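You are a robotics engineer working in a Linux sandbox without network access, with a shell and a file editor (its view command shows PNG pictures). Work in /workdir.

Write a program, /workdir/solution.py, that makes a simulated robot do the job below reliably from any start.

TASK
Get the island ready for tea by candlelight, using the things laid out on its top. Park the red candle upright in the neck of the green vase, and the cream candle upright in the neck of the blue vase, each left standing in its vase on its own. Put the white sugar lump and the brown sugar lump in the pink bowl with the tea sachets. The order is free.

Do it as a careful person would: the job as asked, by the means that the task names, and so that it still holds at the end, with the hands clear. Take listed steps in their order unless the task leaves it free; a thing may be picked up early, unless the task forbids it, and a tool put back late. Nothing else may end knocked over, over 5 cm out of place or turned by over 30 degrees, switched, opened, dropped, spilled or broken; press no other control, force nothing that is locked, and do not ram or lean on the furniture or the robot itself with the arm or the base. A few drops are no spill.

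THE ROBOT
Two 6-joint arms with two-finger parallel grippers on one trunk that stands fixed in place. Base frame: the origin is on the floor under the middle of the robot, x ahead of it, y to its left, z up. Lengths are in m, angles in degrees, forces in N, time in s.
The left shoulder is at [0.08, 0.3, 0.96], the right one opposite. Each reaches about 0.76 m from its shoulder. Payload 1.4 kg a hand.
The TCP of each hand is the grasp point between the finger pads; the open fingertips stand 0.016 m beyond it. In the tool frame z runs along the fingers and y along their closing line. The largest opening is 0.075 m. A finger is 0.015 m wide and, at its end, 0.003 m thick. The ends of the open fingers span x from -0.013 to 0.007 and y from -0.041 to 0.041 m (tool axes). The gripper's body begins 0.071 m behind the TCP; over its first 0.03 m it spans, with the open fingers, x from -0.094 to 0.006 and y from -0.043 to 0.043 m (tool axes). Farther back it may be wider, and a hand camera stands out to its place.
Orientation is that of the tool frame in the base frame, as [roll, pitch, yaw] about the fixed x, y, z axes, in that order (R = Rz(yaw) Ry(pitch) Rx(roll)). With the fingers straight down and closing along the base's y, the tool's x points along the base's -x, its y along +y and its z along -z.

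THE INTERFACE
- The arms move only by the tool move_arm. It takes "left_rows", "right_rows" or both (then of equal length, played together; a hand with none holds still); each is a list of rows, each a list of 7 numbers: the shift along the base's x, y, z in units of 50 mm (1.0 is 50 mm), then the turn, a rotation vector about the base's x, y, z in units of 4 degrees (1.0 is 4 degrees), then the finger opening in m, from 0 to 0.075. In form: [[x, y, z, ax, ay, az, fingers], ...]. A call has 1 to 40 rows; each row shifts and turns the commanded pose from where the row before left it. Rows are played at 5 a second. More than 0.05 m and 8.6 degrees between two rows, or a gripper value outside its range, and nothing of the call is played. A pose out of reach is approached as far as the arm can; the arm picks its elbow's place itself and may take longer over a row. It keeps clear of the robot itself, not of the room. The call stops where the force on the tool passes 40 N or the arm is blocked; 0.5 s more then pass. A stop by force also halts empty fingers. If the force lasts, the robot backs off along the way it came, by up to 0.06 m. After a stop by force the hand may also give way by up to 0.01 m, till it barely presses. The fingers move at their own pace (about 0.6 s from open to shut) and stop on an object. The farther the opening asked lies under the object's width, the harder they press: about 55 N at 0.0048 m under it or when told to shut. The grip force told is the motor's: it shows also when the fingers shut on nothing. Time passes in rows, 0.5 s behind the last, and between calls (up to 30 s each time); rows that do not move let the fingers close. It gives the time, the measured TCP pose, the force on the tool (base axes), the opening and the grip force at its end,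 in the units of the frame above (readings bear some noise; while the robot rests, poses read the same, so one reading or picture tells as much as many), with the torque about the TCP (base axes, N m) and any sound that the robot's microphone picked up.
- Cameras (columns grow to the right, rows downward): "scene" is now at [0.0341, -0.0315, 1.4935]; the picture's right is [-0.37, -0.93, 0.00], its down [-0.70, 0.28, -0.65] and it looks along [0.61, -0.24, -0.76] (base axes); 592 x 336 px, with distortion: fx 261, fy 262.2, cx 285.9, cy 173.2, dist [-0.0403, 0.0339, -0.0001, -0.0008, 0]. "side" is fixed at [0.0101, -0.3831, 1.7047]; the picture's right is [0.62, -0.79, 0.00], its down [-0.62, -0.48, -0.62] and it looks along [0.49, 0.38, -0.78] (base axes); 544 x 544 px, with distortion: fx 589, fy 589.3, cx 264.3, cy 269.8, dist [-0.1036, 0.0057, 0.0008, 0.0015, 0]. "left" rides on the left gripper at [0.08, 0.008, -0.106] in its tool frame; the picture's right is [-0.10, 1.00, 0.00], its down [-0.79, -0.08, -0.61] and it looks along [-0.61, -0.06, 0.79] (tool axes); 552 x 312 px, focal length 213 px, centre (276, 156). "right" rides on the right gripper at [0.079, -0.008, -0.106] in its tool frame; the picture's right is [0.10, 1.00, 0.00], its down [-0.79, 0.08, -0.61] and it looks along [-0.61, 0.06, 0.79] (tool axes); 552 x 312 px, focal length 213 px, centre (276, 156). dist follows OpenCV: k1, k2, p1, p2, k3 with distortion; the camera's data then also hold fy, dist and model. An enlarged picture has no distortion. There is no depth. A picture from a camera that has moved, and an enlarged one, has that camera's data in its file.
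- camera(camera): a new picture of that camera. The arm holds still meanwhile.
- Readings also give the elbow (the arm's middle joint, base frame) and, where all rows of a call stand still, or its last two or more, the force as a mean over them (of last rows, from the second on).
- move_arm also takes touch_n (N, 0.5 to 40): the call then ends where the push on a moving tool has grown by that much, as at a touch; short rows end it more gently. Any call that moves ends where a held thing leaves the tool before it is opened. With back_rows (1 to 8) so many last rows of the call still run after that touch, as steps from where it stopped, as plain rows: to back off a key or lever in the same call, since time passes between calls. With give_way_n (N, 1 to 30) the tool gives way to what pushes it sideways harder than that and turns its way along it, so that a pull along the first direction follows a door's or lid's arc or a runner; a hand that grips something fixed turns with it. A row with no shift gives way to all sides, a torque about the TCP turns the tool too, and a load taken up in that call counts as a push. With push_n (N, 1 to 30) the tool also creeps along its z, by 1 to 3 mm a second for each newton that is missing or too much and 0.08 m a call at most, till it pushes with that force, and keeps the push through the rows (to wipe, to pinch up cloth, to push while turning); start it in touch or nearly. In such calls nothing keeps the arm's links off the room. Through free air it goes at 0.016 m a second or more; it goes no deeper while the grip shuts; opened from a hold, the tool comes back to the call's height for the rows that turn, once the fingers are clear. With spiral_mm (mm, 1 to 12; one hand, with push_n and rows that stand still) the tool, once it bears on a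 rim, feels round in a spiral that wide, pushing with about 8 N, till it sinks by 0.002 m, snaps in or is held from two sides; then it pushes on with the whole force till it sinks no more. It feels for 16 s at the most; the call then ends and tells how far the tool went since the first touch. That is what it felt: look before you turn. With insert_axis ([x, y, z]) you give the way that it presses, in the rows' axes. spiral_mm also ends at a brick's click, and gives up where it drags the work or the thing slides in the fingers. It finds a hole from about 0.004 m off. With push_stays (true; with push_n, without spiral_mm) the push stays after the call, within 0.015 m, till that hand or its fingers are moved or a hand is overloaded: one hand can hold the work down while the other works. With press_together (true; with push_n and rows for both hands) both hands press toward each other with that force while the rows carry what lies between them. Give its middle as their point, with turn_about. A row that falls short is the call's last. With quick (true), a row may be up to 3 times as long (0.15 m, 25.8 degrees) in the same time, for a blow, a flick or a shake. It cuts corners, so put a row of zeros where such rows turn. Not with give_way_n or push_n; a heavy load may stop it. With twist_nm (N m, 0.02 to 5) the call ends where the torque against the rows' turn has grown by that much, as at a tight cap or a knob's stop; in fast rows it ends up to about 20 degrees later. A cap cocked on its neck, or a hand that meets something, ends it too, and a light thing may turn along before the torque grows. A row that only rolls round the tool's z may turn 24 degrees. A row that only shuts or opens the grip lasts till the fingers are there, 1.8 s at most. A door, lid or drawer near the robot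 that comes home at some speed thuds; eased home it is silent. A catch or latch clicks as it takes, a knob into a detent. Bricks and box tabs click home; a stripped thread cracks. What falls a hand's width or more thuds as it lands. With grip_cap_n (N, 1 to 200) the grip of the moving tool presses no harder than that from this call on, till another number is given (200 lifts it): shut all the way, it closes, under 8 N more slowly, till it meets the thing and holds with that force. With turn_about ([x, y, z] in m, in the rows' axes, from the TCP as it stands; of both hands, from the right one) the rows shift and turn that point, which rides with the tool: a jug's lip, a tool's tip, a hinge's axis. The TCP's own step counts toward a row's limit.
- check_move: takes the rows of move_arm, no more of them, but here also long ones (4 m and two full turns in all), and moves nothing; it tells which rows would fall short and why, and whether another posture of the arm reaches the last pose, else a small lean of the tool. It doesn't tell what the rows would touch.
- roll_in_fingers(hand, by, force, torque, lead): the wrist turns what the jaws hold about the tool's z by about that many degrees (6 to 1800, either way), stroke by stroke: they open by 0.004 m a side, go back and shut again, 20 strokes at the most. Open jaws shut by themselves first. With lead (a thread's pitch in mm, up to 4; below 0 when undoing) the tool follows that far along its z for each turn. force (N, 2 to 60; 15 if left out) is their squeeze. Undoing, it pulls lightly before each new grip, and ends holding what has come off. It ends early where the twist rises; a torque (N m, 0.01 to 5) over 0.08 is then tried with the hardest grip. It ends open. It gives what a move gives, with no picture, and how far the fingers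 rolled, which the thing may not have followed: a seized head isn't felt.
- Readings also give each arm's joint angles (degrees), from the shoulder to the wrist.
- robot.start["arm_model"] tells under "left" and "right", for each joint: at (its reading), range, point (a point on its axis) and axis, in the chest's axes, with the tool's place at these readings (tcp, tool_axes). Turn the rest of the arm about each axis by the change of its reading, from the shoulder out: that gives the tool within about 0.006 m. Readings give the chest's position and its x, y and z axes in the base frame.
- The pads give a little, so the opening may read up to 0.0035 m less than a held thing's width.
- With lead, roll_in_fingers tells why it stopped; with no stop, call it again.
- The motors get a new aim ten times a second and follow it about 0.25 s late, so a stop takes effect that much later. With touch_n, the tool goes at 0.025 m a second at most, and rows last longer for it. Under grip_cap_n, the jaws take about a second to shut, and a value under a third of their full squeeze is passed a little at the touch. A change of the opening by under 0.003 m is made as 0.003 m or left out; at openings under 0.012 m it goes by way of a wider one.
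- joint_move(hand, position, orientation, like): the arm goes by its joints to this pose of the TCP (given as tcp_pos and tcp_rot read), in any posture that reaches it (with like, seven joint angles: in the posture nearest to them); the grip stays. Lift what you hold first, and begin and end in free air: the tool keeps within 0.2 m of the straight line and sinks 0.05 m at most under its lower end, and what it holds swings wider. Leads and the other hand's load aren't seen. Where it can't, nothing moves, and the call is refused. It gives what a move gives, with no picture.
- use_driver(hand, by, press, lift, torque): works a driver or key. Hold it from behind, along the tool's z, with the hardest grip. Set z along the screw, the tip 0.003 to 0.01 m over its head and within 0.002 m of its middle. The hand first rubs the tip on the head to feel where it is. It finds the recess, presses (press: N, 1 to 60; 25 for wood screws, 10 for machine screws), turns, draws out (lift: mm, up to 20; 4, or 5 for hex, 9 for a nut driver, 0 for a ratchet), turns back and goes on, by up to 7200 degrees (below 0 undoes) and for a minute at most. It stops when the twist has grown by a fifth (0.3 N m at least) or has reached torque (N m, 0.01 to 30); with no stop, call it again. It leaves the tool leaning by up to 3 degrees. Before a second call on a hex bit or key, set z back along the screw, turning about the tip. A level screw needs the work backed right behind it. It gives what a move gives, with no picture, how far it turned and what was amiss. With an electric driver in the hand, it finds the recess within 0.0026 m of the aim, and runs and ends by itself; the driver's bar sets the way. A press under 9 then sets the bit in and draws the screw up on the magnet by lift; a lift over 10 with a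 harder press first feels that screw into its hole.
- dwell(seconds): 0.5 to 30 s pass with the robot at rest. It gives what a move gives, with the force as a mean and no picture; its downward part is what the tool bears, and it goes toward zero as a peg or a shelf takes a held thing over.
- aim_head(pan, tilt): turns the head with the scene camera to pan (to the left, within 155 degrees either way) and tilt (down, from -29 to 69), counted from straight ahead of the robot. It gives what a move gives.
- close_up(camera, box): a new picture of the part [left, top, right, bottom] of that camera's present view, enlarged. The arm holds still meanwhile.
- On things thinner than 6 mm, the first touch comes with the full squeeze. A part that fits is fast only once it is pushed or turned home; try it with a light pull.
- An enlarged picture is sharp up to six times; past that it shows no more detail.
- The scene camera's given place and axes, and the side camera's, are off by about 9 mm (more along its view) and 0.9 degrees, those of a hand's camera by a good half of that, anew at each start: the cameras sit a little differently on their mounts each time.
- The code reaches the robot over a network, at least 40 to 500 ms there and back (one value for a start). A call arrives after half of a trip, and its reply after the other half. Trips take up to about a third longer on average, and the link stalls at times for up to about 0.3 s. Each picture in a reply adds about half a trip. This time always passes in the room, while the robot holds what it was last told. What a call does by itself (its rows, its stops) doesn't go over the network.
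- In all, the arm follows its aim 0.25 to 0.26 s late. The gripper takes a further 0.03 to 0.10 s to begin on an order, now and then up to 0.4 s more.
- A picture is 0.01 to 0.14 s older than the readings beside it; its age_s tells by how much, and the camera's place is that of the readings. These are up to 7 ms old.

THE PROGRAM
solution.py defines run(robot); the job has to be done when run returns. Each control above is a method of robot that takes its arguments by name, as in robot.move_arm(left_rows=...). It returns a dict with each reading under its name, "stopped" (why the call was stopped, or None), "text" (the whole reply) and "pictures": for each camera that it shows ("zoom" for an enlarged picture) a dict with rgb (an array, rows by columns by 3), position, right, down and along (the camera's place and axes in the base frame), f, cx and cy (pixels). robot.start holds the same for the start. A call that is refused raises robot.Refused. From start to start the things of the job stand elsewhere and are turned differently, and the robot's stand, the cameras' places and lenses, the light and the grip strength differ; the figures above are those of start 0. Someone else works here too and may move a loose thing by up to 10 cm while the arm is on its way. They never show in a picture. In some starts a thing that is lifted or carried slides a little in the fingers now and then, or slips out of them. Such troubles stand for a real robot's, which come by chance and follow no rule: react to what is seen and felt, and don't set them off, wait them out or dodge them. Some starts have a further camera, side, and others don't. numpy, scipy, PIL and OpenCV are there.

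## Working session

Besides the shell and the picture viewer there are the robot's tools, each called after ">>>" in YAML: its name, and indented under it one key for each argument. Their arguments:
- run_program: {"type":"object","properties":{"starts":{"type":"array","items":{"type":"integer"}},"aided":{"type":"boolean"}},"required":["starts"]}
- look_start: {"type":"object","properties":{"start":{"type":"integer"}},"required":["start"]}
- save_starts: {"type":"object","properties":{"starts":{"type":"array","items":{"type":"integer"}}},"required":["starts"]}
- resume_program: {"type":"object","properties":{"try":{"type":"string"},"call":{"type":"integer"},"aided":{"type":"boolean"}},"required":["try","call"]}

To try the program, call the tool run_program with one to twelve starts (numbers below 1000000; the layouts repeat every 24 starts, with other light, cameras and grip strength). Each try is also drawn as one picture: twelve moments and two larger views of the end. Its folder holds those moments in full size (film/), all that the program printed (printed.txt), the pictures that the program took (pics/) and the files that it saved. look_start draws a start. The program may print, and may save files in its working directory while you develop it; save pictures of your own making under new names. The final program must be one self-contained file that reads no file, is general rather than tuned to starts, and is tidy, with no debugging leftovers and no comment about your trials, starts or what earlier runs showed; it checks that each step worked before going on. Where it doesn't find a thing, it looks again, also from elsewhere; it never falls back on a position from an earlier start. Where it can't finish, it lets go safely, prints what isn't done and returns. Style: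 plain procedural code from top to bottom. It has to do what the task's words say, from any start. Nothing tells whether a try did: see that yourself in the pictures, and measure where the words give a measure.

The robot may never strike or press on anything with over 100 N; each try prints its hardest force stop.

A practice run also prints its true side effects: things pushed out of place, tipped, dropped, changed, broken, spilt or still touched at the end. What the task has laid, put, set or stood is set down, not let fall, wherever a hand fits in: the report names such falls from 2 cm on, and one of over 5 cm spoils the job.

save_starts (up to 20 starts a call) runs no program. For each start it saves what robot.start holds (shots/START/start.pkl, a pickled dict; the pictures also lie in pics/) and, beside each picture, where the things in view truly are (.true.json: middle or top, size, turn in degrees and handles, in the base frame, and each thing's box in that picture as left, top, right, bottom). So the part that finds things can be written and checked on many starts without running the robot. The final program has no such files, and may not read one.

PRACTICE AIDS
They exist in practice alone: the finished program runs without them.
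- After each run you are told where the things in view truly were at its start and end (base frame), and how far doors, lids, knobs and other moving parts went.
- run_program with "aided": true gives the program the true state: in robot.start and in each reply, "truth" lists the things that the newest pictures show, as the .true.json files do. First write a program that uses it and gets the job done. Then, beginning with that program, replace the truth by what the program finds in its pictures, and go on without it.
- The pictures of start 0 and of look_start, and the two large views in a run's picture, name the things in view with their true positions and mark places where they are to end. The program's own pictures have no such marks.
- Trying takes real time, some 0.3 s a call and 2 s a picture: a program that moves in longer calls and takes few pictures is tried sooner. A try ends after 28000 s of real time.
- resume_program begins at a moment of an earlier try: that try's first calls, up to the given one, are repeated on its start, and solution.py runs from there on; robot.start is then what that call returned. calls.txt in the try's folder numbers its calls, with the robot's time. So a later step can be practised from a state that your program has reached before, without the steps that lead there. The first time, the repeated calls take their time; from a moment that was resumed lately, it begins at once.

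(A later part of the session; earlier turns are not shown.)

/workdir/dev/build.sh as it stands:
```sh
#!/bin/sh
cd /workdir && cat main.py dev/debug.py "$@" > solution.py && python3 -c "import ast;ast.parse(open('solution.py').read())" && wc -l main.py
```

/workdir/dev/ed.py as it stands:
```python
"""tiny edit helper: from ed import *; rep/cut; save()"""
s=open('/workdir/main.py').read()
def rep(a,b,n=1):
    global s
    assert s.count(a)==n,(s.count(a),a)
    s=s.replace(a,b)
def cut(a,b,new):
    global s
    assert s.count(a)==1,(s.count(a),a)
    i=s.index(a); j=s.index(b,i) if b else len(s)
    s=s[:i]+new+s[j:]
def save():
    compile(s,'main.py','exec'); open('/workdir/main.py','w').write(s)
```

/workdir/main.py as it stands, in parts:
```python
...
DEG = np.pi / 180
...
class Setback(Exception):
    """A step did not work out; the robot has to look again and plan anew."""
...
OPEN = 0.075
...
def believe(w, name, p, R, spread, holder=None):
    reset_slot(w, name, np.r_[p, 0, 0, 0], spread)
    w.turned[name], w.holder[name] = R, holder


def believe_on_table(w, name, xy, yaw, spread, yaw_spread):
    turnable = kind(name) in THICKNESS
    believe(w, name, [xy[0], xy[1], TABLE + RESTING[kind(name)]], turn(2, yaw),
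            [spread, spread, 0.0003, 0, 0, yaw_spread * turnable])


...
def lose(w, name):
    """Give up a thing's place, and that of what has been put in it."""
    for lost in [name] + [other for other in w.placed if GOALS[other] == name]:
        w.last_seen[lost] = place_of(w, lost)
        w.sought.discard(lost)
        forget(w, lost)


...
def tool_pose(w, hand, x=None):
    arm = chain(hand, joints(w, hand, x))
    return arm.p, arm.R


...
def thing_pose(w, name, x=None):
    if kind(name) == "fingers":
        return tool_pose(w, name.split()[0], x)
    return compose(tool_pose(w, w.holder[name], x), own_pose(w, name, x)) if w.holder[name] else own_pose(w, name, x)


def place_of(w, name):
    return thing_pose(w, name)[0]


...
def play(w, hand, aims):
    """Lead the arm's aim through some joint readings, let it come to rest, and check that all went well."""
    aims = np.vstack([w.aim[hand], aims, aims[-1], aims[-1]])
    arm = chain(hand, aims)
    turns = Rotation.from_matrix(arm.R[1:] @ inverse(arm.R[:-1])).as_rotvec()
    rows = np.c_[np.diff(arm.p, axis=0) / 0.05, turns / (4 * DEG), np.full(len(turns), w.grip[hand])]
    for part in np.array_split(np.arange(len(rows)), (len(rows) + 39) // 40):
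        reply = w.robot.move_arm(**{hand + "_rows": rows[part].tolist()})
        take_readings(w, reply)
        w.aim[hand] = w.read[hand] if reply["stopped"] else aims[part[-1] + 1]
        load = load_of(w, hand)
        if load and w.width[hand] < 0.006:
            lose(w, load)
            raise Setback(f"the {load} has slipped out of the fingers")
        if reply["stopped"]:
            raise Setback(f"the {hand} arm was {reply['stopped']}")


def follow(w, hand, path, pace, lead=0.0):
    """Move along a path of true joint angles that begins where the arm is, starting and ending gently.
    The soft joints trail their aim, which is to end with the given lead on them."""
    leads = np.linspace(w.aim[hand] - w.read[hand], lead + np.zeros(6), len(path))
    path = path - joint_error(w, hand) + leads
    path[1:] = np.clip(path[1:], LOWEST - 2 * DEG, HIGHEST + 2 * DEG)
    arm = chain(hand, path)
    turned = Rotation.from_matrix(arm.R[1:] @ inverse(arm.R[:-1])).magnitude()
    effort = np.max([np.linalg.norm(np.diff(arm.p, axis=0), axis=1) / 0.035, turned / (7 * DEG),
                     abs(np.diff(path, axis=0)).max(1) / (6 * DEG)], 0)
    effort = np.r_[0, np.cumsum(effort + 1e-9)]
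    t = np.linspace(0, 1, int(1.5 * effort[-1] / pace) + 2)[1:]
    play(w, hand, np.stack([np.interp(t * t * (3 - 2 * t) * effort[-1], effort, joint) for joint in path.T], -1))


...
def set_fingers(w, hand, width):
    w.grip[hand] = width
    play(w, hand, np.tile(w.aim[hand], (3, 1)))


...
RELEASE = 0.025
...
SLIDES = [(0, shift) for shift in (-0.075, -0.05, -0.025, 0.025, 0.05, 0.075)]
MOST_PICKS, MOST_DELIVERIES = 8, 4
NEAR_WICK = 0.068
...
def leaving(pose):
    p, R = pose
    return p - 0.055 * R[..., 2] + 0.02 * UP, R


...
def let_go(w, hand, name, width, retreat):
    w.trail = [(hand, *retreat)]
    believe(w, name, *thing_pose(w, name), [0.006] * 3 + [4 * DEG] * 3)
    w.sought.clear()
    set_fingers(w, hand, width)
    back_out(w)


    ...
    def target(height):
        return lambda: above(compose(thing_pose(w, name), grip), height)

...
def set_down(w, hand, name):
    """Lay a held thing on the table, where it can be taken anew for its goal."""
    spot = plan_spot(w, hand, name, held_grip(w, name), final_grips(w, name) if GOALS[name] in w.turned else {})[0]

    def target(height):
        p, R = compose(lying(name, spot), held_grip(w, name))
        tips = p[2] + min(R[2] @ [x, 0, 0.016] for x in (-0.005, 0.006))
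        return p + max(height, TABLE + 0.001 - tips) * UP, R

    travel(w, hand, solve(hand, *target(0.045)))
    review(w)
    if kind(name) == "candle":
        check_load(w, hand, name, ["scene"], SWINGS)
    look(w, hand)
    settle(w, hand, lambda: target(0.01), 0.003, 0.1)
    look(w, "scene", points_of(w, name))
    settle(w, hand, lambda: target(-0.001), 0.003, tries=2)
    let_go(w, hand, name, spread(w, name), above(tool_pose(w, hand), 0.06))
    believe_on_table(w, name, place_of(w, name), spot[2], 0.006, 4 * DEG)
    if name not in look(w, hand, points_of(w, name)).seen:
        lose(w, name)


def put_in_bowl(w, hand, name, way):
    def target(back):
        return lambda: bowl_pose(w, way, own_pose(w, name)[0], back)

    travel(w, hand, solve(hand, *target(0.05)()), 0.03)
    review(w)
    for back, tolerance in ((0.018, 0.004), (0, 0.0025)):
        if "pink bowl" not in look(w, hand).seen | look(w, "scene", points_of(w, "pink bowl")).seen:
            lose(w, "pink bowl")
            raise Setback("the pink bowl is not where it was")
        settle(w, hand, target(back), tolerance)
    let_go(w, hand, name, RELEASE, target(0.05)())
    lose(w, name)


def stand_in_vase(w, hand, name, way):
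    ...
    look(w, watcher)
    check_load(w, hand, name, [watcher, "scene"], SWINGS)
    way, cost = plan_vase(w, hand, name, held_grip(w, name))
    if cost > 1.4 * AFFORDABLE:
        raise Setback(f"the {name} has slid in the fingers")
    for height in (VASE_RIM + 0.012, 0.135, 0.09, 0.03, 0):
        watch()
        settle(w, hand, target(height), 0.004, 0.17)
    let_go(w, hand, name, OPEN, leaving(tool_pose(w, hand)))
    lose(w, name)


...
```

View /tmp/m1.png

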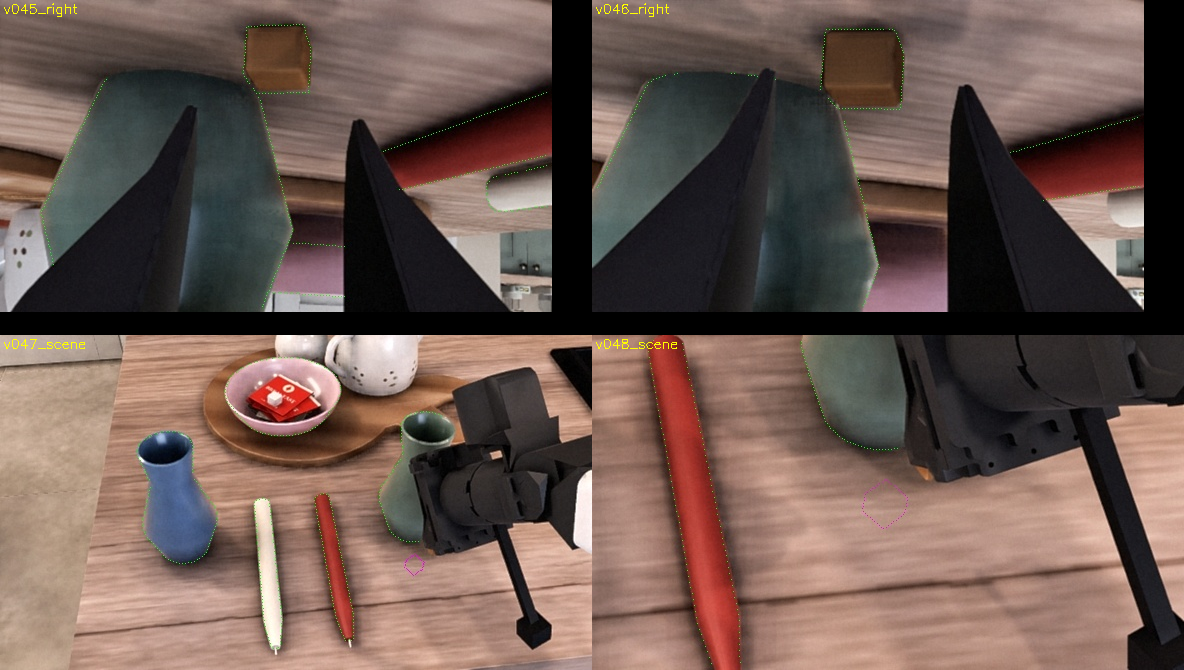

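```bash
cd /workdir/dev; cat > fix1.py <<'EOF'
from ed import *
rep('''"""Lead the arm's aim through some joint readings, let it come to rest, and check that all went well."""''',
'''"""Lead the arm's aim through some joint readings and let it come to rest; tells why it was stopped, if it was."""''')
rep('''        if reply["stopped"]:
            raise Setback(f"the {hand} arm was {reply['stopped']}")
''','''        if reply["stopped"]:
            break
    return reply["stopped"]
''')
rep('''    play(w, hand, np.stack([np.interp(t * t * (3 - 2 * t) * effort[-1], effort, joint) for joint in path.T], -1))
''','''    aims = np.stack([np.interp(t * t * (3 - 2 * t) * effort[-1], effort, joint) for joint in path.T], -1)
    stopped = play(w, hand, aims)
    if stopped:
        raise Setback(f"the {hand} arm was {stopped}")
''')
rep('''    w.grip[hand] = width
    play(w, hand, np.tile(w.aim[hand], (3, 1)))
''','''    """Open or shut the fingers.  A stop by force may halt them on their way; then they are told again."""
    w.grip[hand] = width
    for _ in range(3):
        if not play(w, hand, np.tile(w.aim[hand], (3, 1))):
            return
''')
rep('''    w.trail = [(hand, *retreat)]
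    believe(w, name, *thing_pose(w, name), [0.006] * 3 + [4 * DEG] * 3)
    w.sought.clear()
''','''    """Release a thing and draw back.  Where the thing has come to rest is then still to be seen."""
    w.trail = [(hand, *retreat)]
    lose(w, name)
    w.sought.clear()
''')
rep('''    believe_on_table(w, name, place_of(w, name), spot[2], 0.006, 4 * DEG)''','''    believe_on_table(w, name, w.last_seen[name], spot[2], 0.006, 4 * DEG)''')
rep('''    let_go(w, hand, name, RELEASE, target(0.05)())
    lose(w, name)
''','''    let_go(w, hand, name, RELEASE, target(0.05)())
''')
rep('''    let_go(w, hand, name, OPEN, leaving(tool_pose(w, hand)))
    lose(w, name)
''','''    let_go(w, hand, name, OPEN, leaving(tool_pose(w, hand)))
''')
save()
EOF
python fix1.py; awk 'length>120 {print FNR": "length}' ../main.py; cd ..; grep -n -B3 "PRINT" runs/015_start122/log.txt | cut -c1-230; grep -n "find red\|>> pick\|>> set_down\|>> stand" runs/015_start122/log.txt | cut -c1-200
```

```text
304-[c182 t348 cpu29]    glide asked [ 0.3  0.3  1.2 -1.1  0.2  0.3] miss [-0.1 -1.3  0.7] dq [-0.3 -0.2  0.1 -0.2 -0.2 -0.2] lead [ 0.1  0.2  0.2 -0.1  0.1  0.2]
305-[c183 t350 cpu29]    move left 5 q [7.3, 26.8, 0.0, 85.8, 66.4, 82.4, 100.9] F [0.9, -0.6, 0.7] w 0.0194 59.6   
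306-[c184 t353 cpu29]    move left 11 q [7.3, 26.9, 0.0, 74.9, 78.0, 82.4, 100.9] F [-0.2, 0.3, -0.6] w 0.0 46.0 stopped in row 9 (left hand): the held thing left the tool; the commanded pose is now the   
307:[c184 t353 cpu29] PRINT setback: the red candle has slipped out of the fingers
--
344-[c205 t376 cpu32] >> stand_in_vase left red candle
345-[c205 t376 cpu33] route left to [-21.5  29.3  34.6  35.2  -1.5  -0.3] clear [ 48.8  49.3  47.   41.6  75.5 110.2  74.   27.2  20.5] min 20 cpu 1.5
346-[c206 t384 cpu33]    move left 28 q [14.4, 25.7, 0.0, 63.3, 78.1, 97.2, 70.8] F [-0.2, 0.2, 0.4] w 0.0 46.1 stopped in row 19 (left hand): the held thing left the tool; the commanded pose is now the  
347:[c206 t384 cpu33] PRINT setback: the red candle has slipped out of the fingers
--
381-[c225 t406 cpu35]    glide asked [-0.   0.3 -0.1 -0.1 -0.1 -0.1] miss [-0.7 -0.4  1.7] dq [-0.1 -0.2 -0.1  0.3 -0.  -0. ] lead [ 0.1  1.8  0.1 -0.7 -0.2  0.1]
382-[c226 t408 cpu35]    move left 5 q [6.0, 30.9, 0.0, 78.6, 65.6, 84.8, 74.1] F [-2.8, 0.4, 2.6] w 0.0198 59.8   
383-[c227 t411 cpu35]    move left 12 q [5.9, 32.1, 0.0, 66.3, 77.1, 85.0, 74.1] F [0.3, -0.9, 0.0] w 0.0 45.2 stopped in row 12 (left hand): the held thing left the tool; the commanded pose is now the  
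384:[c227 t411 cpu35] PRINT setback: the red candle has slipped out of the fingers
17:[c16 t27 cpu3] >> find red candle
18:[c18 t27 cpu3] find red candle in v9 True [(10, 0.99), (10, 0.84)] at [548.1 198.  920. ]
82:[c55 t110 cpu9] >> pick left white lump
146:[c91 t178 cpu14] >> pick left brown lump
212:[c127 t250 cpu20] >> pick left red candle
251:[c150 t289 cpu22] >> set_down left red candle
283:[c168 t321 cpu27] >> pick left red candle
308:[c184 t353 cpu29] >> find red candle
309:[c186 t353 cpu29] find red candle in v73 True [(74, 0.83), (74, 1.0)] at [455. 113. 920.]
315:[c187 t353 cpu30] >> pick left red candle
344:[c205 t376 cpu32] >> stand_in_vase left red candle
348:[c206 t384 cpu33] >> find red candle
349:[c208 t384 cpu33] find red candle in v83 True [(84, 0.83), (84, 1.0)] at [445.2 128.2 920. ]
355:[c209 t384 cpu35] >> pick left red candle
385:[c227 t411 cpu35] >> find red candle
386:[c229 t411 cpu36] find red candle in v91 True [(92, 0.82), (92, 1.0)] at [442.4 136.1 920. ]
392:[c230 t411 cpu37] >> pick left red candle
429:[c252 t439 cpu38] >> stand_in_vase left red candle
471:[c282 t495 cpu42] >> find red candle
483:[c287 t512 cpu43] >> pick left cream candle
516:[c307 t546 cpu46] >> set_down left cream candle
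539:[c321 t572 cpu50] >> pick left cream candle
571:[c341 t605 cpu53] >> stand_in_vase left cream candle
```

```bash
cd /workdir; sed -i 's/^MOST_PICKS, MOST_DELIVERIES = 8, 4/MOST_PICKS, MOST_DELIVERIES = 12, 4/' main.py; dev/build.sh; rm -rf runs/00* runs/010* runs/011*; du -sh runs
```

```text
1553 main.py
8.9G	runs
```

>>> run_program:
  starts: [143,125,126,127,128,129,130,131,132,134,136,137]
  aided: false

```text
start 143: the program ran to its end; ended at 603 s after 303 calls; force stops 0; side effects: brown sugar lump was let fall 2 cm into its place; picture: runs/016_start143/film.png
truly, at the start (base frame, m): dinner candle middle [0.495, -0.09, 0.92], turned -180.0 degrees; dinner candle middle [0.495, -0.01, 0.92], turned -180.0 degrees; vase top [0.55, 0.09, 0.914], turned -180.0 degrees; sugar lump middle [0.422, 0.118, 0.917], turned 0.0 degrees; tea bowl middle [0.768, -0.055, 0.955], turned 180.0 degrees; brown sugar lump middle [0.479, -0.186, 0.917], turned -59.0 degrees; vase middle [0.55, 0.09, 0.99], turned -180.0 degrees; vase middle [0.55, -0.2, 0.99], turned -180.0 degrees; rear left hob knob middle [0.447, -0.755, 0.928], turned to 0.0 degrees (shut 0.0, open 150.0); front left burner cap middle [0.59, -0.665, 0.941], turned -180.0 degrees
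truly, at the end (base frame, m): dinner candle middle [0.548, -0.199, 1.019], turned -139.0 degrees; dinner candle middle [0.551, 0.089, 1.019], turned -67.0 degrees; vase top [0.55, 0.09, 0.914], turned 180.0 degrees; sugar lump middle [0.756, -0.048, 0.973], turned -45.0 degrees; tea bowl middle [0.768, -0.055, 0.955], turned 180.0 degrees; brown sugar lump middle [0.76, -0.075, 0.971], turned -97.0 degrees; rear left hob knob middle [0.447, -0.755, 0.928], turned to 0.0 degrees (shut 0.0, open 150.0)
truly, parts that move: rear left hob knob turns from 0 (shut) to 150 (open) degrees: 0 at the start, 0 to 0 on the way, 0 at the end; near island cupboard door turns from 0 (shut) to 100 (open) degrees: 0 at the start, 0 to 0 on the way, 0 at the end
setback: the brown lump is not where it was
calls 303 pics 137 t 602.2 cpu 60

start 125: the program ran to its end; ended at 751 s after 408 calls; force stops 2, the hardest at 40 N; side effects: none; picture: runs/016_start125/film.png
truly, at the start (base frame, m): dinner candle middle [0.495, -0.14, 0.92], turned -180.0 degrees; dinner candle middle [0.495, -0.06, 0.92], turned -180.0 degrees; vase top [0.55, 0.04, 0.914], turned -180.0 degrees; sugar lump middle [0.392, 0.09, 0.917], turned 39.0 degrees; tea bowl middle [0.768, -0.105, 0.955], turned 180.0 degrees; brown sugar lump middle [0.478, -0.241, 0.917], turned -127.0 degrees; vase middle [0.55, -0.25, 0.99], turned -180.0 degrees; vase middle [0.55, 0.04, 0.99], turned -180.0 degrees; near island cupboard door middle [0.375, -0.175, 0.508], turned to 0.0 degrees (shut 0.0, open 100.0)
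truly, at the end (base frame, m): dinner candle middle [0.549, -0.251, 1.019], turned -168.0 degrees; dinner candle middle [0.554, 0.041, 1.019], turned -23.0 degrees; vase top [0.55, 0.04, 0.914], turned 180.0 degrees; sugar lump middle [0.761, -0.099, 0.973], turned 19.0 degrees; tea bowl middle [0.768, -0.105, 0.955], turned 180.0 degrees; brown sugar lump middle [0.768, -0.121, 0.972], turned -98.0 degrees
truly, parts that move: near island cupboard door turns from 0 (shut) to 100 (open) degrees: 0 at the start, 0 to 0 on the way, 0 at the end; rear left hob knob turns from 0 (shut) to 150 (open) degrees: 0 at the start, 0 to 0 on the way, 0 at the end
setback: the red candle cannot be seen over its vase
setback: the red candle has slid in the fingers
setback: the right arm cannot reach that far
setback: the right arm was stopped in row 6 (right hand): the force on the tool passed its limit at 40 N (the readings are from after the stop); the commanded pose is now the measured one
setback: the cream candle moved
setback: the cream candle is not where it was
setback: the red candle moved
calls 408 pics 188 t 750.6 cpu 83

start 126: the program ran to its end; ended at 562 s after 291 calls; force stops 0; side effects: none; picture: runs/016_start126/film.png
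truly, at the start (base frame, m): dinner candle middle [0.495, -0.14, 0.92], turned -180.0 degrees; dinner candle middle [0.495, -0.06, 0.92], turned -180.0 degrees; sugar lump middle [0.41, 0.083, 0.917], turned -172.0 degrees; tea bowl middle [0.768, -0.105, 0.955], turned 180.0 degrees; brown sugar lump middle [0.52, -0.328, 0.917], turned -44.0 degrees; vase middle [0.55, -0.25, 0.99], turned -180.0 degrees; vase middle [0.55, 0.04, 0.99], turned -180.0 degrees; near island cupboard door middle [0.375, -0.175, 0.508], turned to 0.0 degrees (shut 0.0, open 100.0)
truly, at the end (base frame, m): dinner candle middle [0.552, -0.249, 1.019], turned -90.0 degrees; dinner candle middle [0.55, 0.037, 1.019], turned -49.0 degrees; sugar lump middle [0.764, -0.098, 0.973], turned -156.0 degrees; tea bowl middle [0.768, -0.105, 0.955], turned -180.0 degrees; brown sugar lump middle [0.762, -0.122, 0.971], turned -70.0 degrees
truly, parts that move: near island cupboard door turns from 0 (shut) to 100 (open) degrees: 0 at the start, 0 to 0 on the way, 0 at the end; rear left hob knob turns from 0 (shut) to 150 (open) degrees: 0 at the start, 0 to 0 on the way, 0 at the end; front left hob knob turns from 0 (shut) to 150 (open) degrees: 0 at the start, 0 to 0 on the way, 0 at the end
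calls 291 pics 129 t 561.8 cpu 58

start 127: the program ran to its end; ended at 634 s after 306 calls; force stops 0; side effects: none; picture: runs/016_start127/film.png
truly, at the start (base frame, m): dinner candle middle [0.495, -0.14, 0.92], turned -180.0 degrees; dinner candle middle [0.495, -0.06, 0.92], turned -180.0 degrees; vase top [0.55, 0.04, 0.914], turned -180.0 degrees; sugar lump middle [0.471, 0.128, 0.917], turned 130.0 degrees; tea bowl middle [0.768, -0.105, 0.955], turned 180.0 degrees; brown sugar lump middle [0.446, -0.308, 0.917], turned -78.0 degrees; vase middle [0.55, -0.25, 0.99], turned -180.0 degrees; vase middle [0.55, 0.04, 0.99], turned -180.0 degrees; near island cupboard door middle [0.375, -0.175, 0.508], turned to 0.0 degrees (shut 0.0, open 100.0)
truly, at the end (base frame, m): dinner candle middle [0.55, -0.251, 1.019], turned -112.0 degrees; dinner candle middle [0.551, 0.039, 1.019], turned -74.0 degrees; vase top [0.55, 0.04, 0.914], turned 180.0 degrees; sugar lump middle [0.761, -0.094, 0.973], turned 119.0 degrees; tea bowl middle [0.768, -0.105, 0.955], turned 180.0 degrees; brown sugar lump middle [0.764, -0.121, 0.973], turned 50.0 degrees
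truly, parts that move: near island cupboard door turns from 0 (shut) to 100 (open) degrees: 0 at the start, 0 to 0 on the way, 0 at the end; rear left hob knob turns from 0 (shut) to 150 (open) degrees: 0 at the start, 0 to 0 on the way, 0 at the end
setback: the cream candle is not where it was
calls 306 pics 141 t 633.1 cpu 60

start 128: the program ran to its end; ended at 720 s after 322 calls; force stops 0; side effects: none; picture: runs/016_start128/film.png
truly, at the start (base frame, m): dinner candle middle [0.495, -0.14, 0.92], turned -180.0 degrees; dinner candle middle [0.495, -0.06, 0.92], turned -180.0 degrees; vase top [0.55, 0.04, 0.914], turned -180.0 degrees; sugar lump middle [0.489, 0.115, 0.917], turned 105.0 degrees; tea bowl middle [0.768, -0.105, 0.955], turned 180.0 degrees; brown sugar lump middle [0.433, -0.265, 0.917], turned -128.0 degrees; vase middle [0.55, -0.25, 0.99], turned -180.0 degrees; vase middle [0.55, 0.04, 0.99], turned -180.0 degrees; near island cupboard door middle [0.375, -0.175, 0.508], turned to 0.0 degrees (shut 0.0, open 100.0)
truly, at the end (base frame, m): dinner candle middle [0.549, -0.25, 1.019], turned -119.0 degrees; dinner candle middle [0.548, 0.037, 1.019], turned -87.0 degrees; vase top [0.55, 0.04, 0.914], turned 180.0 degrees; sugar lump middle [0.762, -0.094, 0.973], turned 110.0 degrees; tea bowl middle [0.768, -0.105, 0.955], turned 180.0 degrees; brown sugar lump middle [0.761, -0.123, 0.971], turned -166.0 degrees
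truly, parts that move: near island cupboard door turns from 0 (shut) to 100 (open) degrees: 0 at the start, 0 to 0 on the way, 0 at the end; rear left hob knob turns from 0 (shut) to 150 (open) degrees: 0 at the start, 0 to 0 on the way, 0 at the end
setback: the red candle is not where it was
calls 322 pics 142 t 718.3 cpu 62

start 129: the program ran to its end; ended at 593 s after 287 calls; force stops 0; side effects: none; picture: runs/016_start129/film.png
truly, at the start (base frame, m): dinner candle middle [0.495, -0.14, 0.92], turned -180.0 degrees; dinner candle middle [0.495, -0.06, 0.92], turned -180.0 degrees; vase top [0.55, 0.04, 0.914], turned -180.0 degrees; sugar lump middle [0.474, 0.111, 0.917], turned 138.0 degrees; tea bowl middle [0.768, -0.105, 0.955], turned 180.0 degrees; brown sugar lump middle [0.393, -0.105, 0.917], turned -155.0 degrees; vase middle [0.55, -0.25, 0.99], turned -180.0 degrees; vase middle [0.55, 0.04, 0.99], turned -180.0 degrees; near island cupboard door middle [0.375, -0.175, 0.508], turned to 0.0 degrees (shut 0.0, open 100.0)
truly, at the end (base frame, m): dinner candle middle [0.548, -0.249, 1.019], turned -150.0 degrees; dinner candle middle [0.554, 0.04, 1.019], turned -83.0 degrees; vase top [0.55, 0.04, 0.914], turned -180.0 degrees; sugar lump middle [0.752, -0.101, 0.972], turned 122.0 degrees; tea bowl middle [0.767, -0.104, 0.955], turned -178.0 degrees; brown sugar lump middle [0.754, -0.121, 0.972], turned -89.0 degrees
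truly, parts that move: near island cupboard door turns from 0 (shut) to 100 (open) degrees: 0 at the start, 0 to 0 on the way, 0 at the end; rear left hob knob turns from 0 (shut) to 150 (open) degrees: 0 at the start, 0 to 0 on the way, 0 at the end
calls 287 pics 129 t 592.4 cpu 54

start 130: the program ran to its end; ended at 570 s after 286 calls; force stops 0; side effects: none; picture: runs/016_start130/film.png
truly, at the start (base frame, m): dinner candle middle [0.495, -0.14, 0.92], turned -180.0 degrees; dinner candle middle [0.495, -0.06, 0.92], turned -180.0 degrees; vase top [0.55, 0.04, 0.914], turned -180.0 degrees; sugar lump middle [0.421, 0.055, 0.917], turned -176.0 degrees; tea bowl middle [0.768, -0.105, 0.955], turned 180.0 degrees; brown sugar lump middle [0.458, -0.098, 0.917], turned 115.0 degrees; vase middle [0.55, -0.25, 0.99], turned -180.0 degrees; vase middle [0.55, 0.04, 0.99], turned -180.0 degrees; near island cupboard door middle [0.375, -0.175, 0.508], turned to 0.0 degrees (shut 0.0, open 100.0)
truly, at the end (base frame, m): dinner candle middle [0.551, -0.249, 1.019], turned -83.0 degrees; dinner candle middle [0.552, 0.04, 1.019], turned -68.0 degrees; vase top [0.55, 0.04, 0.914], turned 180.0 degrees; sugar lump middle [0.761, -0.094, 0.973], turned -153.0 degrees; tea bowl middle [0.768, -0.105, 0.955], turned 180.0 degrees; brown sugar lump middle [0.763, -0.116, 0.973], turned 88.0 degrees
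truly, parts that move: near island cupboard door turns from 0 (shut) to 100 (open) degrees: 0 at the start, 0 to 0 on the way, 0 at the end
calls 286 pics 129 t 569.9 cpu 61

start 131: the program ran to its end; ended at 618 s after 302 calls; force stops 0; side effects: none; picture: runs/016_start131/film.png
truly, at the start (base frame, m): dinner candle middle [0.495, -0.14, 0.92], turned -180.0 degrees; dinner candle middle [0.495, -0.06, 0.92], turned -180.0 degrees; sugar lump middle [0.512, 0.113, 0.917], turned -54.0 degrees; tea bowl middle [0.768, -0.105, 0.955], turned 180.0 degrees; brown sugar lump middle [0.489, -0.176, 0.917], turned -110.0 degrees; vase middle [0.55, -0.25, 0.99], turned -180.0 degrees; vase middle [0.55, 0.04, 0.99], turned -180.0 degrees; near island cupboard door middle [0.375, -0.175, 0.508], turned to 0.0 degrees (shut 0.0, open 100.0)
truly, at the end (base frame, m): dinner candle middle [0.549, -0.252, 1.019], turned -94.0 degrees; dinner candle middle [0.551, 0.038, 1.019], turned -101.0 degrees; sugar lump middle [0.758, -0.095, 0.973], turned -63.0 degrees; tea bowl middle [0.768, -0.105, 0.955], turned 180.0 degrees; brown sugar lump middle [0.759, -0.122, 0.972], turned 50.0 degrees
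truly, parts that move: near island cupboard door turns from 0 (shut) to 100 (open) degrees: 0 at the start, 0 to 0 on the way, 0 at the end; rear left hob knob turns from 0 (shut) to 150 (open) degrees: 0 at the start, 0 to 0 on the way, 0 at the end
calls 302 pics 129 t 617.3 cpu 58

start 132: the program ran to its end; ended at 669 s after 292 calls; force stops 0; side effects: none; picture: runs/016_start132/film.png
truly, at the start (base frame, m): dinner candle middle [0.495, -0.14, 0.92], turned -180.0 degrees; vase top [0.55, -0.25, 0.914], turned -180.0 degrees; dinner candle middle [0.495, -0.06, 0.92], turned -180.0 degrees; vase top [0.55, 0.04, 0.914], turned -180.0 degrees; sugar lump middle [0.484, -0.093, 0.917], turned 56.0 degrees; tea bowl middle [0.768, -0.105, 0.955], turned 180.0 degrees; brown sugar lump middle [0.414, -0.266, 0.917], turned 97.0 degrees; vase middle [0.55, -0.25, 0.99], turned -180.0 degrees; vase middle [0.55, 0.04, 0.99], turned -180.0 degrees; near island cupboard door middle [0.375, -0.175, 0.508], turned to 0.0 degrees (shut 0.0, open 100.0)
truly, at the end (base frame, m): dinner candle middle [0.55, -0.252, 1.019], turned 173.0 degrees; vase top [0.55, -0.25, 0.914], turned -180.0 degrees; dinner candle middle [0.552, 0.037, 1.019], turned -65.0 degrees; vase top [0.55, 0.04, 0.914], turned -180.0 degrees; sugar lump middle [0.766, -0.097, 0.973], turned 19.0 degrees; tea bowl middle [0.768, -0.105, 0.955], turned 180.0 degrees; brown sugar lump middle [0.758, -0.117, 0.973], turned -130.0 degrees
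truly, parts that move: near island cupboard door turns from 0 (shut) to 100 (open) degrees: 0 at the start, 0 to 0 on the way, 0 at the end; rear left hob knob turns from 0 (shut) to 150 (open) degrees: 0 at the start, 0 to 0 on the way, 0 at the end
calls 292 pics 129 t 667.7 cpu 58

start 134: the program ran to its end; ended at 775 s after 336 calls; force stops 0; side effects: none; picture: runs/016_start134/film.png
truly, at the start (base frame, m): dinner candle middle [0.495, -0.14, 0.92], turned -180.0 degrees; dinner candle middle [0.495, -0.06, 0.92], turned -180.0 degrees; sugar lump middle [0.433, 0.102, 0.917], turned -164.0 degrees; tea bowl middle [0.768, -0.105, 0.955], turned 180.0 degrees; brown sugar lump middle [0.396, -0.208, 0.917], turned -30.0 degrees; vase middle [0.55, -0.25, 0.99], turned -180.0 degrees; vase middle [0.55, 0.04, 0.99], turned -180.0 degrees; near island cupboard door middle [0.375, -0.175, 0.508], turned to 0.0 degrees (shut 0.0, open 100.0)
truly, at the end (base frame, m): dinner candle middle [0.55, -0.251, 1.019], turned -112.0 degrees; dinner candle middle [0.55, 0.037, 1.019], turned -70.0 degrees; sugar lump middle [0.763, -0.094, 0.973], turned -155.0 degrees; tea bowl middle [0.768, -0.105, 0.955], turned 180.0 degrees; brown sugar lump middle [0.758, -0.119, 0.973], turned -130.0 degrees
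truly, parts that move: near island cupboard door turns from 0 (shut) to 100 (open) degrees: 0 at the start, 0 to 0 on the way, 0 at the end; rear left hob knob turns from 0 (shut) to 150 (open) degrees: 0 at the start, 0 to 0 on the way, 0 at the end
setback: the red candle has slipped out of the fingers
setback: the red candle has slipped out of the fingers
calls 336 pics 155 t 773.8 cpu 75

start 136: the program ran to its end; ended at 616 s after 302 calls; force stops 0; side effects: none; picture: runs/016_start136/film.png
truly, at the start (base frame, m): dinner candle middle [0.495, -0.14, 0.92], turned -180.0 degrees; dinner candle middle [0.495, -0.06, 0.92], turned -180.0 degrees; vase top [0.55, 0.04, 0.914], turned -180.0 degrees; sugar lump middle [0.466, -0.095, 0.917], turned 102.0 degrees; tea bowl middle [0.768, -0.105, 0.955], turned 180.0 degrees; brown sugar lump middle [0.416, -0.196, 0.917], turned 116.0 degrees; vase middle [0.55, -0.25, 0.99], turned -180.0 degrees; vase middle [0.55, 0.04, 0.99], turned -180.0 degrees; near island cupboard door middle [0.375, -0.175, 0.508], turned to 0.0 degrees (shut 0.0, open 100.0)
truly, at the end (base frame, m): dinner candle middle [0.555, -0.248, 1.019], turned -154.0 degrees; dinner candle middle [0.551, 0.04, 1.019], turned -102.0 degrees; vase top [0.55, 0.04, 0.914], turned 180.0 degrees; sugar lump middle [0.754, -0.099, 0.974], turned 50.0 degrees; tea bowl middle [0.768, -0.105, 0.955], turned -180.0 degrees; brown sugar lump middle [0.761, -0.117, 0.973], turned 90.0 degrees
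truly, parts that move: near island cupboard door turns from 0 (shut) to 100 (open) degrees: 0 at the start, 0 to 0 on the way, 0 at the end; rear left hob knob turns from 0 (shut) to 150 (open) degrees: 0 at the start, 0 to 0 on the way, 0 at the end
calls 302 pics 129 t 615.6 cpu 61

start 137: the program ran to its end; ended at 572 s after 274 calls; force stops 0; side effects: none; picture: runs/016_start137/film.png
truly, at the start (base frame, m): dinner candle middle [0.495, -0.14, 0.92], turned -180.0 degrees; dinner candle middle [0.495, -0.06, 0.92], turned -180.0 degrees; vase top [0.55, 0.04, 0.914], turned -180.0 degrees; sugar lump middle [0.48, 0.101, 0.917], turned -70.0 degrees; tea bowl middle [0.768, -0.105, 0.955], turned 180.0 degrees; brown sugar lump middle [0.459, -0.37, 0.917], turned -136.0 degrees; vase middle [0.55, -0.25, 0.99], turned -180.0 degrees; vase middle [0.55, 0.04, 0.99], turned -180.0 degrees; near island cupboard door middle [0.375, -0.175, 0.508], turned to 0.0 degrees (shut 0.0, open 100.0)
truly, at the end (base frame, m): dinner candle middle [0.549, -0.249, 1.019], turned -140.0 degrees; dinner candle middle [0.552, 0.039, 1.019], turned -73.0 degrees; vase top [0.55, 0.04, 0.914], turned -180.0 degrees; sugar lump middle [0.762, -0.092, 0.973], turned -63.0 degrees; tea bowl middle [0.768, -0.105, 0.955], turned 180.0 degrees; brown sugar lump middle [0.763, -0.117, 0.973], turned -86.0 degrees
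truly, parts that move: near island cupboard door turns from 0 (shut) to 100 (open) degrees: 0 at the start, 0 to 0 on the way, 0 at the end; rear left hob knob turns from 0 (shut) to 150 (open) degrees: 0 at the start, 0 to 0 on the way, 0 at the end
calls 274 pics 129 t 571.0 cpu 53
```

```bash
cd /workdir; cp main.py dev/main_016.py; n=$(grep -n "cannot be seen" runs/016_start125/log.txt | head -1 | cut -d: -f1); sed -n "$((n-32)),$((n+75))p" runs/016_start125/log.txt | grep -v "   glide" | sed 's/ cpu[0-9]*\]/]/; s/\(blue vase\|pink bowl\|cream candle\) [0-9.]* at \[[^]]*\];\? \?//g' | cut -c1-250
```

```text
[c152 t301]    move right 21 q [-0.3, 13.1, 0.0, 87.1, 78.3, 76.2, 8.7] F [1.9, 0.2, 2.8] w 0.0445 0.0   
[c153 t306]    move right 21 q [-10.4, 14.7, 0.0, 86.7, 79.4, 84.4, 82.5] F [-0.4, 0.7, 0.3] w 0.0445 0.0   
[c154 t306] v68 scene f612 green vase 0.91 at [ 553.3 -257.3  909.9]; red candle 1.00 at [ 392.6 -234.7  920. ]; 
[c155 t306] v69 right f213 green vase 0.62 at [ 553.3 -257.3  909.9]; red candle 1.00 at [ 392.4 -234.5  920. ] 
[c156 t306] v70 right f307 red candle 1.00 at [ 392.3 -234.5  920. ] 
[c157 t310]    move right 13 q [-10.4, 15.2, 0.0, 94.3, 71.5, 84.7, 83.1] F [1.0, 0.3, 1.6] w 0.0445 0.0   
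[c158 t310] v71 right f307 red candle 1.00 at [ 392.3 -234.5  920. ] 
[c159 t312]    move right 7 q [-10.3, 15.8, 0.0, 97.3, 68.2, 84.6, 83.3] F [0.1, 0.3, 1.6] w 0.0445 0.1   
[c160 t312] v72 right f307 red candle 1.00 at [ 392.4 -234.5  920. ] 
[c161 t314]    move right 6 q [-10.2, 15.9, 0.0, 99.9, 65.6, 84.4, 83.4] F [-0.2, -0.7, 2.7] w 0.0445 0.0   
[c162 t316]    move right 5 q [-10.1, 15.9, 0.0, 99.9, 65.4, 84.4, 83.5] F [2.0, -0.5, 2.7] w 0.0194 58.7   
[c163 t318]    move right 11 q [-9.9, 15.8, 0.0, 89.6, 77.4, 84.4, 83.7] F [0.4, -1.3, -2.3] w 0.0194 58.0   
[c165 t318] check_load v74 red candle [66.8 -0.  13. ] -> [68.5 -0.4 12.8] turn [ 0.   0.9 -0.4] at [ 390.7 -232.6  968. ]
[c165 t318] >> deliver right red candle
[c165 t318]   plan_vase right [5. 0.] 4 0.02
[c165 t318] >> stand_in_vase right red candle
[c165 t318] route right to [ 4.9  0.6 77.8 15.7 -0.1  0.4] clear [45.2 51.1 71.  58.4 40.6 57.6 28.9 23.  20.5] min 20 cpu 1.5
[c166 t327]    move right 27 q [2.1, -0.7, 0.0, 88.9, 44.1, 91.4, 52.4] F [2.1, -0.8, -1.3] w 0.0209 57.4   
[c167 t333]    move right 26 q [4.9, 0.9, 0.0, 77.4, 17.8, 88.9, 4.6] F [-1.8, -0.9, -0.6] w 0.0209 57.9   
[c168 t333] v75 scene f613 green vase 0.93 at [ 553.2 -257.2  909.9]; 
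[c168 t333] route left to [-30.8  14.   79.8  20.2  30.2  70.2] clear [ 47.4  55.3  78.5 107.8 118.9 114.7 113.6  61.3  71.7] min 47 cpu 1.2
[c169 t340]    move left 24 q [-17.6, -1.1, 0.0, 78.9, 35.8, 76.2, -62.9] F [0.8, 0.1, 1.0] w 0.0749 0.1   
[c170 t345]    move left 24 q [30.4, 13.1, 0.0, 82.9, 19.4, 61.2, -71.1] F [-2.6, 0.8, -1.8] w 0.0749 0.1   
[c171 t345] v76 left f213 green vase 0.96 at [ 553.2 -257.6  909.9]; MISSED red candle 0.00
[c174 t345] check_load v79 red candle [68.5 -0.4 12.8] -> [68.9 -0.3 14.8] turn [-0.  -0.2  0.3] at [ 551.2 -257.7 1193.9]
[c174 t345]   plan_vase right [4.9 0. ] 4 0.01
[c175 t345] v80 left f403 green vase 0.92 at [ 553.2 -257.6  909.9] MISSED red candle 0.00
[c176 t345] v81 scene f554 green vase 0.95 at [ 553.2 -257.6  909.9]; MISSED red candle 0.00
[c176 t345] PRINT setback: the red candle cannot be seen over its vase
[c176 t345] >> deliver right red candle
[c176 t345]   plan_vase right [4.9 0. ] 4 0.01
[c176 t345] >> stand_in_vase right red candle
[c176 t345] route right to [ 5.   0.3 77.7 16.2  0.1  0. ] clear [12.1 12.4 13.3 14.6 16.2 17.8 19.2 20.1 20.5] min 12 cpu 1.6
[c177 t350]    move right 3 q [4.9, 1.0, 0.0, 77.5, 17.3, 88.9, 4.3] F [-0.4, 0.5, -0.7] w 0.0209 58.3   
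[c178 t350] v82 scene f613 green vase 0.93 at [ 553.2 -257.6  909.9]; 
[c178 t350] route left to [ -4.7  42.7  71.7 -20.3  76.9  96.5] clear [ 63.1  62.8  86.9 102.1  78.8  59.8  62.9  71.5  69.7] min 60 cpu 1.3
[c179 t357]    move left 21 q [4.8, 42.1, 0.0, 73.8, -22.5, 14.5, -96.2] F [0.3, 0.0, 2.0] w 0.0749 0.0   
[c180 t357] v83 left f213 green vase 1.00 at [ 553.2 -257.9  909.9]; MISSED red candle 0.04
[c183 t357] check_load v86 red candle [68.9 -0.3 14.8] -> [45.6 -0.3 77.9] turn [ -0.1 -49.2   0.3] at [ 618.3 -254.5 1217.3]
[c183 t357]   plan_vase right [ 5.5 13. ] 13 59.96
[c183 t357] PRINT setback: the red candle has slid in the fingers
[c183 t357] >> deliver right red candle
[c183 t357]   plan_vase right [ 5.3 13. ] 11 59.90
[c183 t357] >> set_down right red candle
[c183 t357]   plan_spot right [ 409.9 -372.1] -262 2.61
[c183 t357] route right to [ 29.2  30.   92.9  82.6  48.7 -57.6] clear [113.9 113.6 113.6 107.5  68.8  48.6  45.5  43.1  22. ] min 22 cpu 1.6
[c184 t368]    move right 32 q [14.7, 10.0, 0.0, 85.2, 49.5, 128.8, -32.3] F [-0.4, -1.1, 0.9] w 0.0209 57.9   
[c185 t375]    move right 32 q [29.1, 29.9, 0.0, 92.6, 82.5, 136.6, -53.8] F [-0.1, 0.2, -0.1] w 0.0209 58.5   
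[c186 t375] v87 scene f613 green vase 1.00 at [ 553.3 -257.8  909.9]; 
[c188 t375] check_load v89 red candle [45.6 -0.3 77.9] -> [40.8 -0.2 76.7] turn [ 0.1 -0.7 -0.1] at [ 406.8 -369.   959.2]
[c189 t375] v90 right f213 green vase 0.69 at [ 553.3 -257.8  909.9]; red candle 0.90 at [ 407.1 -368.8  959.1] 
[c190 t379]    move right 11 q [29.3, 31.8, 0.0, 95.6, 78.4, 138.5, -54.3] F [0.5, 1.0, 7.8] w 0.0209 58.3   
[c191 t380]    move right 6 q [29.6, 32.0, 0.0, 95.7, 78.4, 139.6, -54.0] F [1.7, 5.0, 13.5] w 0.0209 57.9   
[c192 t382]    move right 4 q [29.6, 32.0, 0.0, 95.8, 78.3, 139.7, -53.9] F [-0.3, 4.9, 17.4] w 0.0209 57.9   
[c193 t383]    move right 4 q [29.4, 32.1, 0.0, 95.7, 78.4, 139.5, -53.8] F [0.3, 7.3, 17.5] w 0.0209 58.2   
[c194 t385]    move right 4 q [29.2, 31.9, 0.0, 95.8, 78.2, 138.9, -53.9] F [1.5, 9.5, 18.6] w 0.0209 57.7   
[c195 t385] v91 scene f1698  
[c196 t386]    move right 5 q [29.0, 32.0, 0.0, 96.1, 78.0, 138.6, -53.9] F [-0.9, 9.1, 23.3] w 0.0209 58.6   
[c197 t388]    move right 3 q [29.0, 31.9, 0.0, 96.1, 78.0, 138.6, -53.9] F [1.7, 11.1, 23.1] w 0.0209 58.3   
[c198 t389]    move right 5 q [28.7, 31.8, 0.0, 95.3, 76.2, 139.5, -53.5] F [4.6, 11.4, 24.3] w 0.0433 0.0   
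[c198 t389] PRINT setback: the right arm cannot reach that far
[c198 t389] >> find red candle
[c199 t389] find red candle in v92 False [] 
[c199 t389] route left to [ 70. -15.  75.  75.   0.   0.] clear [ 67.9  92.1 155.5 191.6 177.9 145.3 106.   72.9  55.2] min 53 cpu 0.0
[c200 t395]    move left 24 q [-36.1, 10.2, 0.0, 77.4, 30.6, 56.4, -44.1] F [2.5, 3.0, 0.1] w 0.0749 0.1   
[c201 t400]    move left 23 q [-70.6, -16.1, 0.0, 78.2, 73.7, 90.7, -1.1] F [0.8, 1.5, 2.7] w 0.0749 0.0   
[c201 t400] route right to [-70. -15.  75.  75.   0.   0.] clear [ -0.8  16.1  46.1  92.4 134.3 108.5  76.   58.6  53.4] min -1 cpu 1.3
[c202 t403]    move right 40 q [25.9, 29.6, 0.0, 96.4, 75.5, 135.9, -52.9] F [-0.7, 0.5, 1.1] w 0.0437 0.1 stopped in row 6 (right hand): the force on the tool passed its limit at 40 N (the reading  
[c202 t403] PRINT setback: the right arm was stopped in row 6 (right hand): the force on the tool passed its limit at 40 N (the readings are from after the stop); the commanded pose is now the measured one
[c202 t403] >> fetch
[c203 t403] v93 scene f613 green vase 1.00 at [ 553.2 -257.8  909.8]; 
[c203 t403]   plan_spot left [ 480.6 -112. ] -214 0.14
[c203 t403]   plan_spot right [ 392.5 -206.9] 270 0.14
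[c203 t403] plan_pick cream candle 0.57 right [ 4.4 -0.   9.1] q[29. 45. 54. 64. 10. 28.] cpu 1.1
[c203 t403] >> pick right cream candle
[c204 t406]    move right 5 q [25.9, 29.6, 0.0, 96.4, 75.4, 135.9, -52.9] F [-1.4, 0.0, 0.6] w 0.0437 0.0   
[c204 t406] route right to [29.8 46.6 36.5 79.4  9.9 28.8] clear [ 3.8 11.4 40.6 40.5 53.6 58.9 67.3 41.  28. ] min 4 cpu 1.3
[c205 t415]    move right 35 q [30.0, 47.3, 0.0, 35.3, 80.1, 99.9, 32.7] F [2.6, 1.8, 2.7] w 0.0437 0.1   
[c206 t415] v94 scene f613 
[c207 t415] v95 right f213 green vase 0.92 at [ 553.4 -257.6  909.9]; 
[c208 t415] v96 right f308 
[c209 t420]    move right 17 q [29.4, 45.8, 0.0, 47.6, 70.0, 98.4, 32.7] F [6.5, 4.4, 2.0] w 0.0437 0.0   
[c210 t421]    move right 4 q [29.2, 45.8, 0.0, 46.6, 70.8, 98.4, 32.0] F [0.0, 0.3, -3.0] w 0.0437 0.1   
[c211 t421] v97 right f308 
[c212 t424]    move right 8 q [29.3, 44.1, 0.0, 51.8, 66.4, 98.5, 31.8] F [6.1, 3.3, 1.3] w 0.0437 0.1   
[c213 t425]    move right 3 q [29.4, 44.1, 0.0, 51.9, 66.2, 99.0, 32.0] F [4.9, 3.2, 1.8] w 0.0437 0.0   
[c214 t426]    move right 3 q [29.3, 44.0, 0.0, 52.1, 66.5, 98.9, 31.9] F [-1.3, -1.2, -1.7] w 0.0437 0.0   
[c215 t427]    move right 3 q [29.2, 44.0, 0.0, 52.1, 66.3, 98.9, 31.9] F [-0.1, -0.2, 0.1] w 0.0437 0.1   
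[c216 t428]    move right 3 q [29.2, 44.2, 0.0, 51.5, 66.8, 98.9, 32.2] F [-5.6, -2.6, -2.5] w 0.0437 0.1   
[c217 t428] v98 right f308 
```

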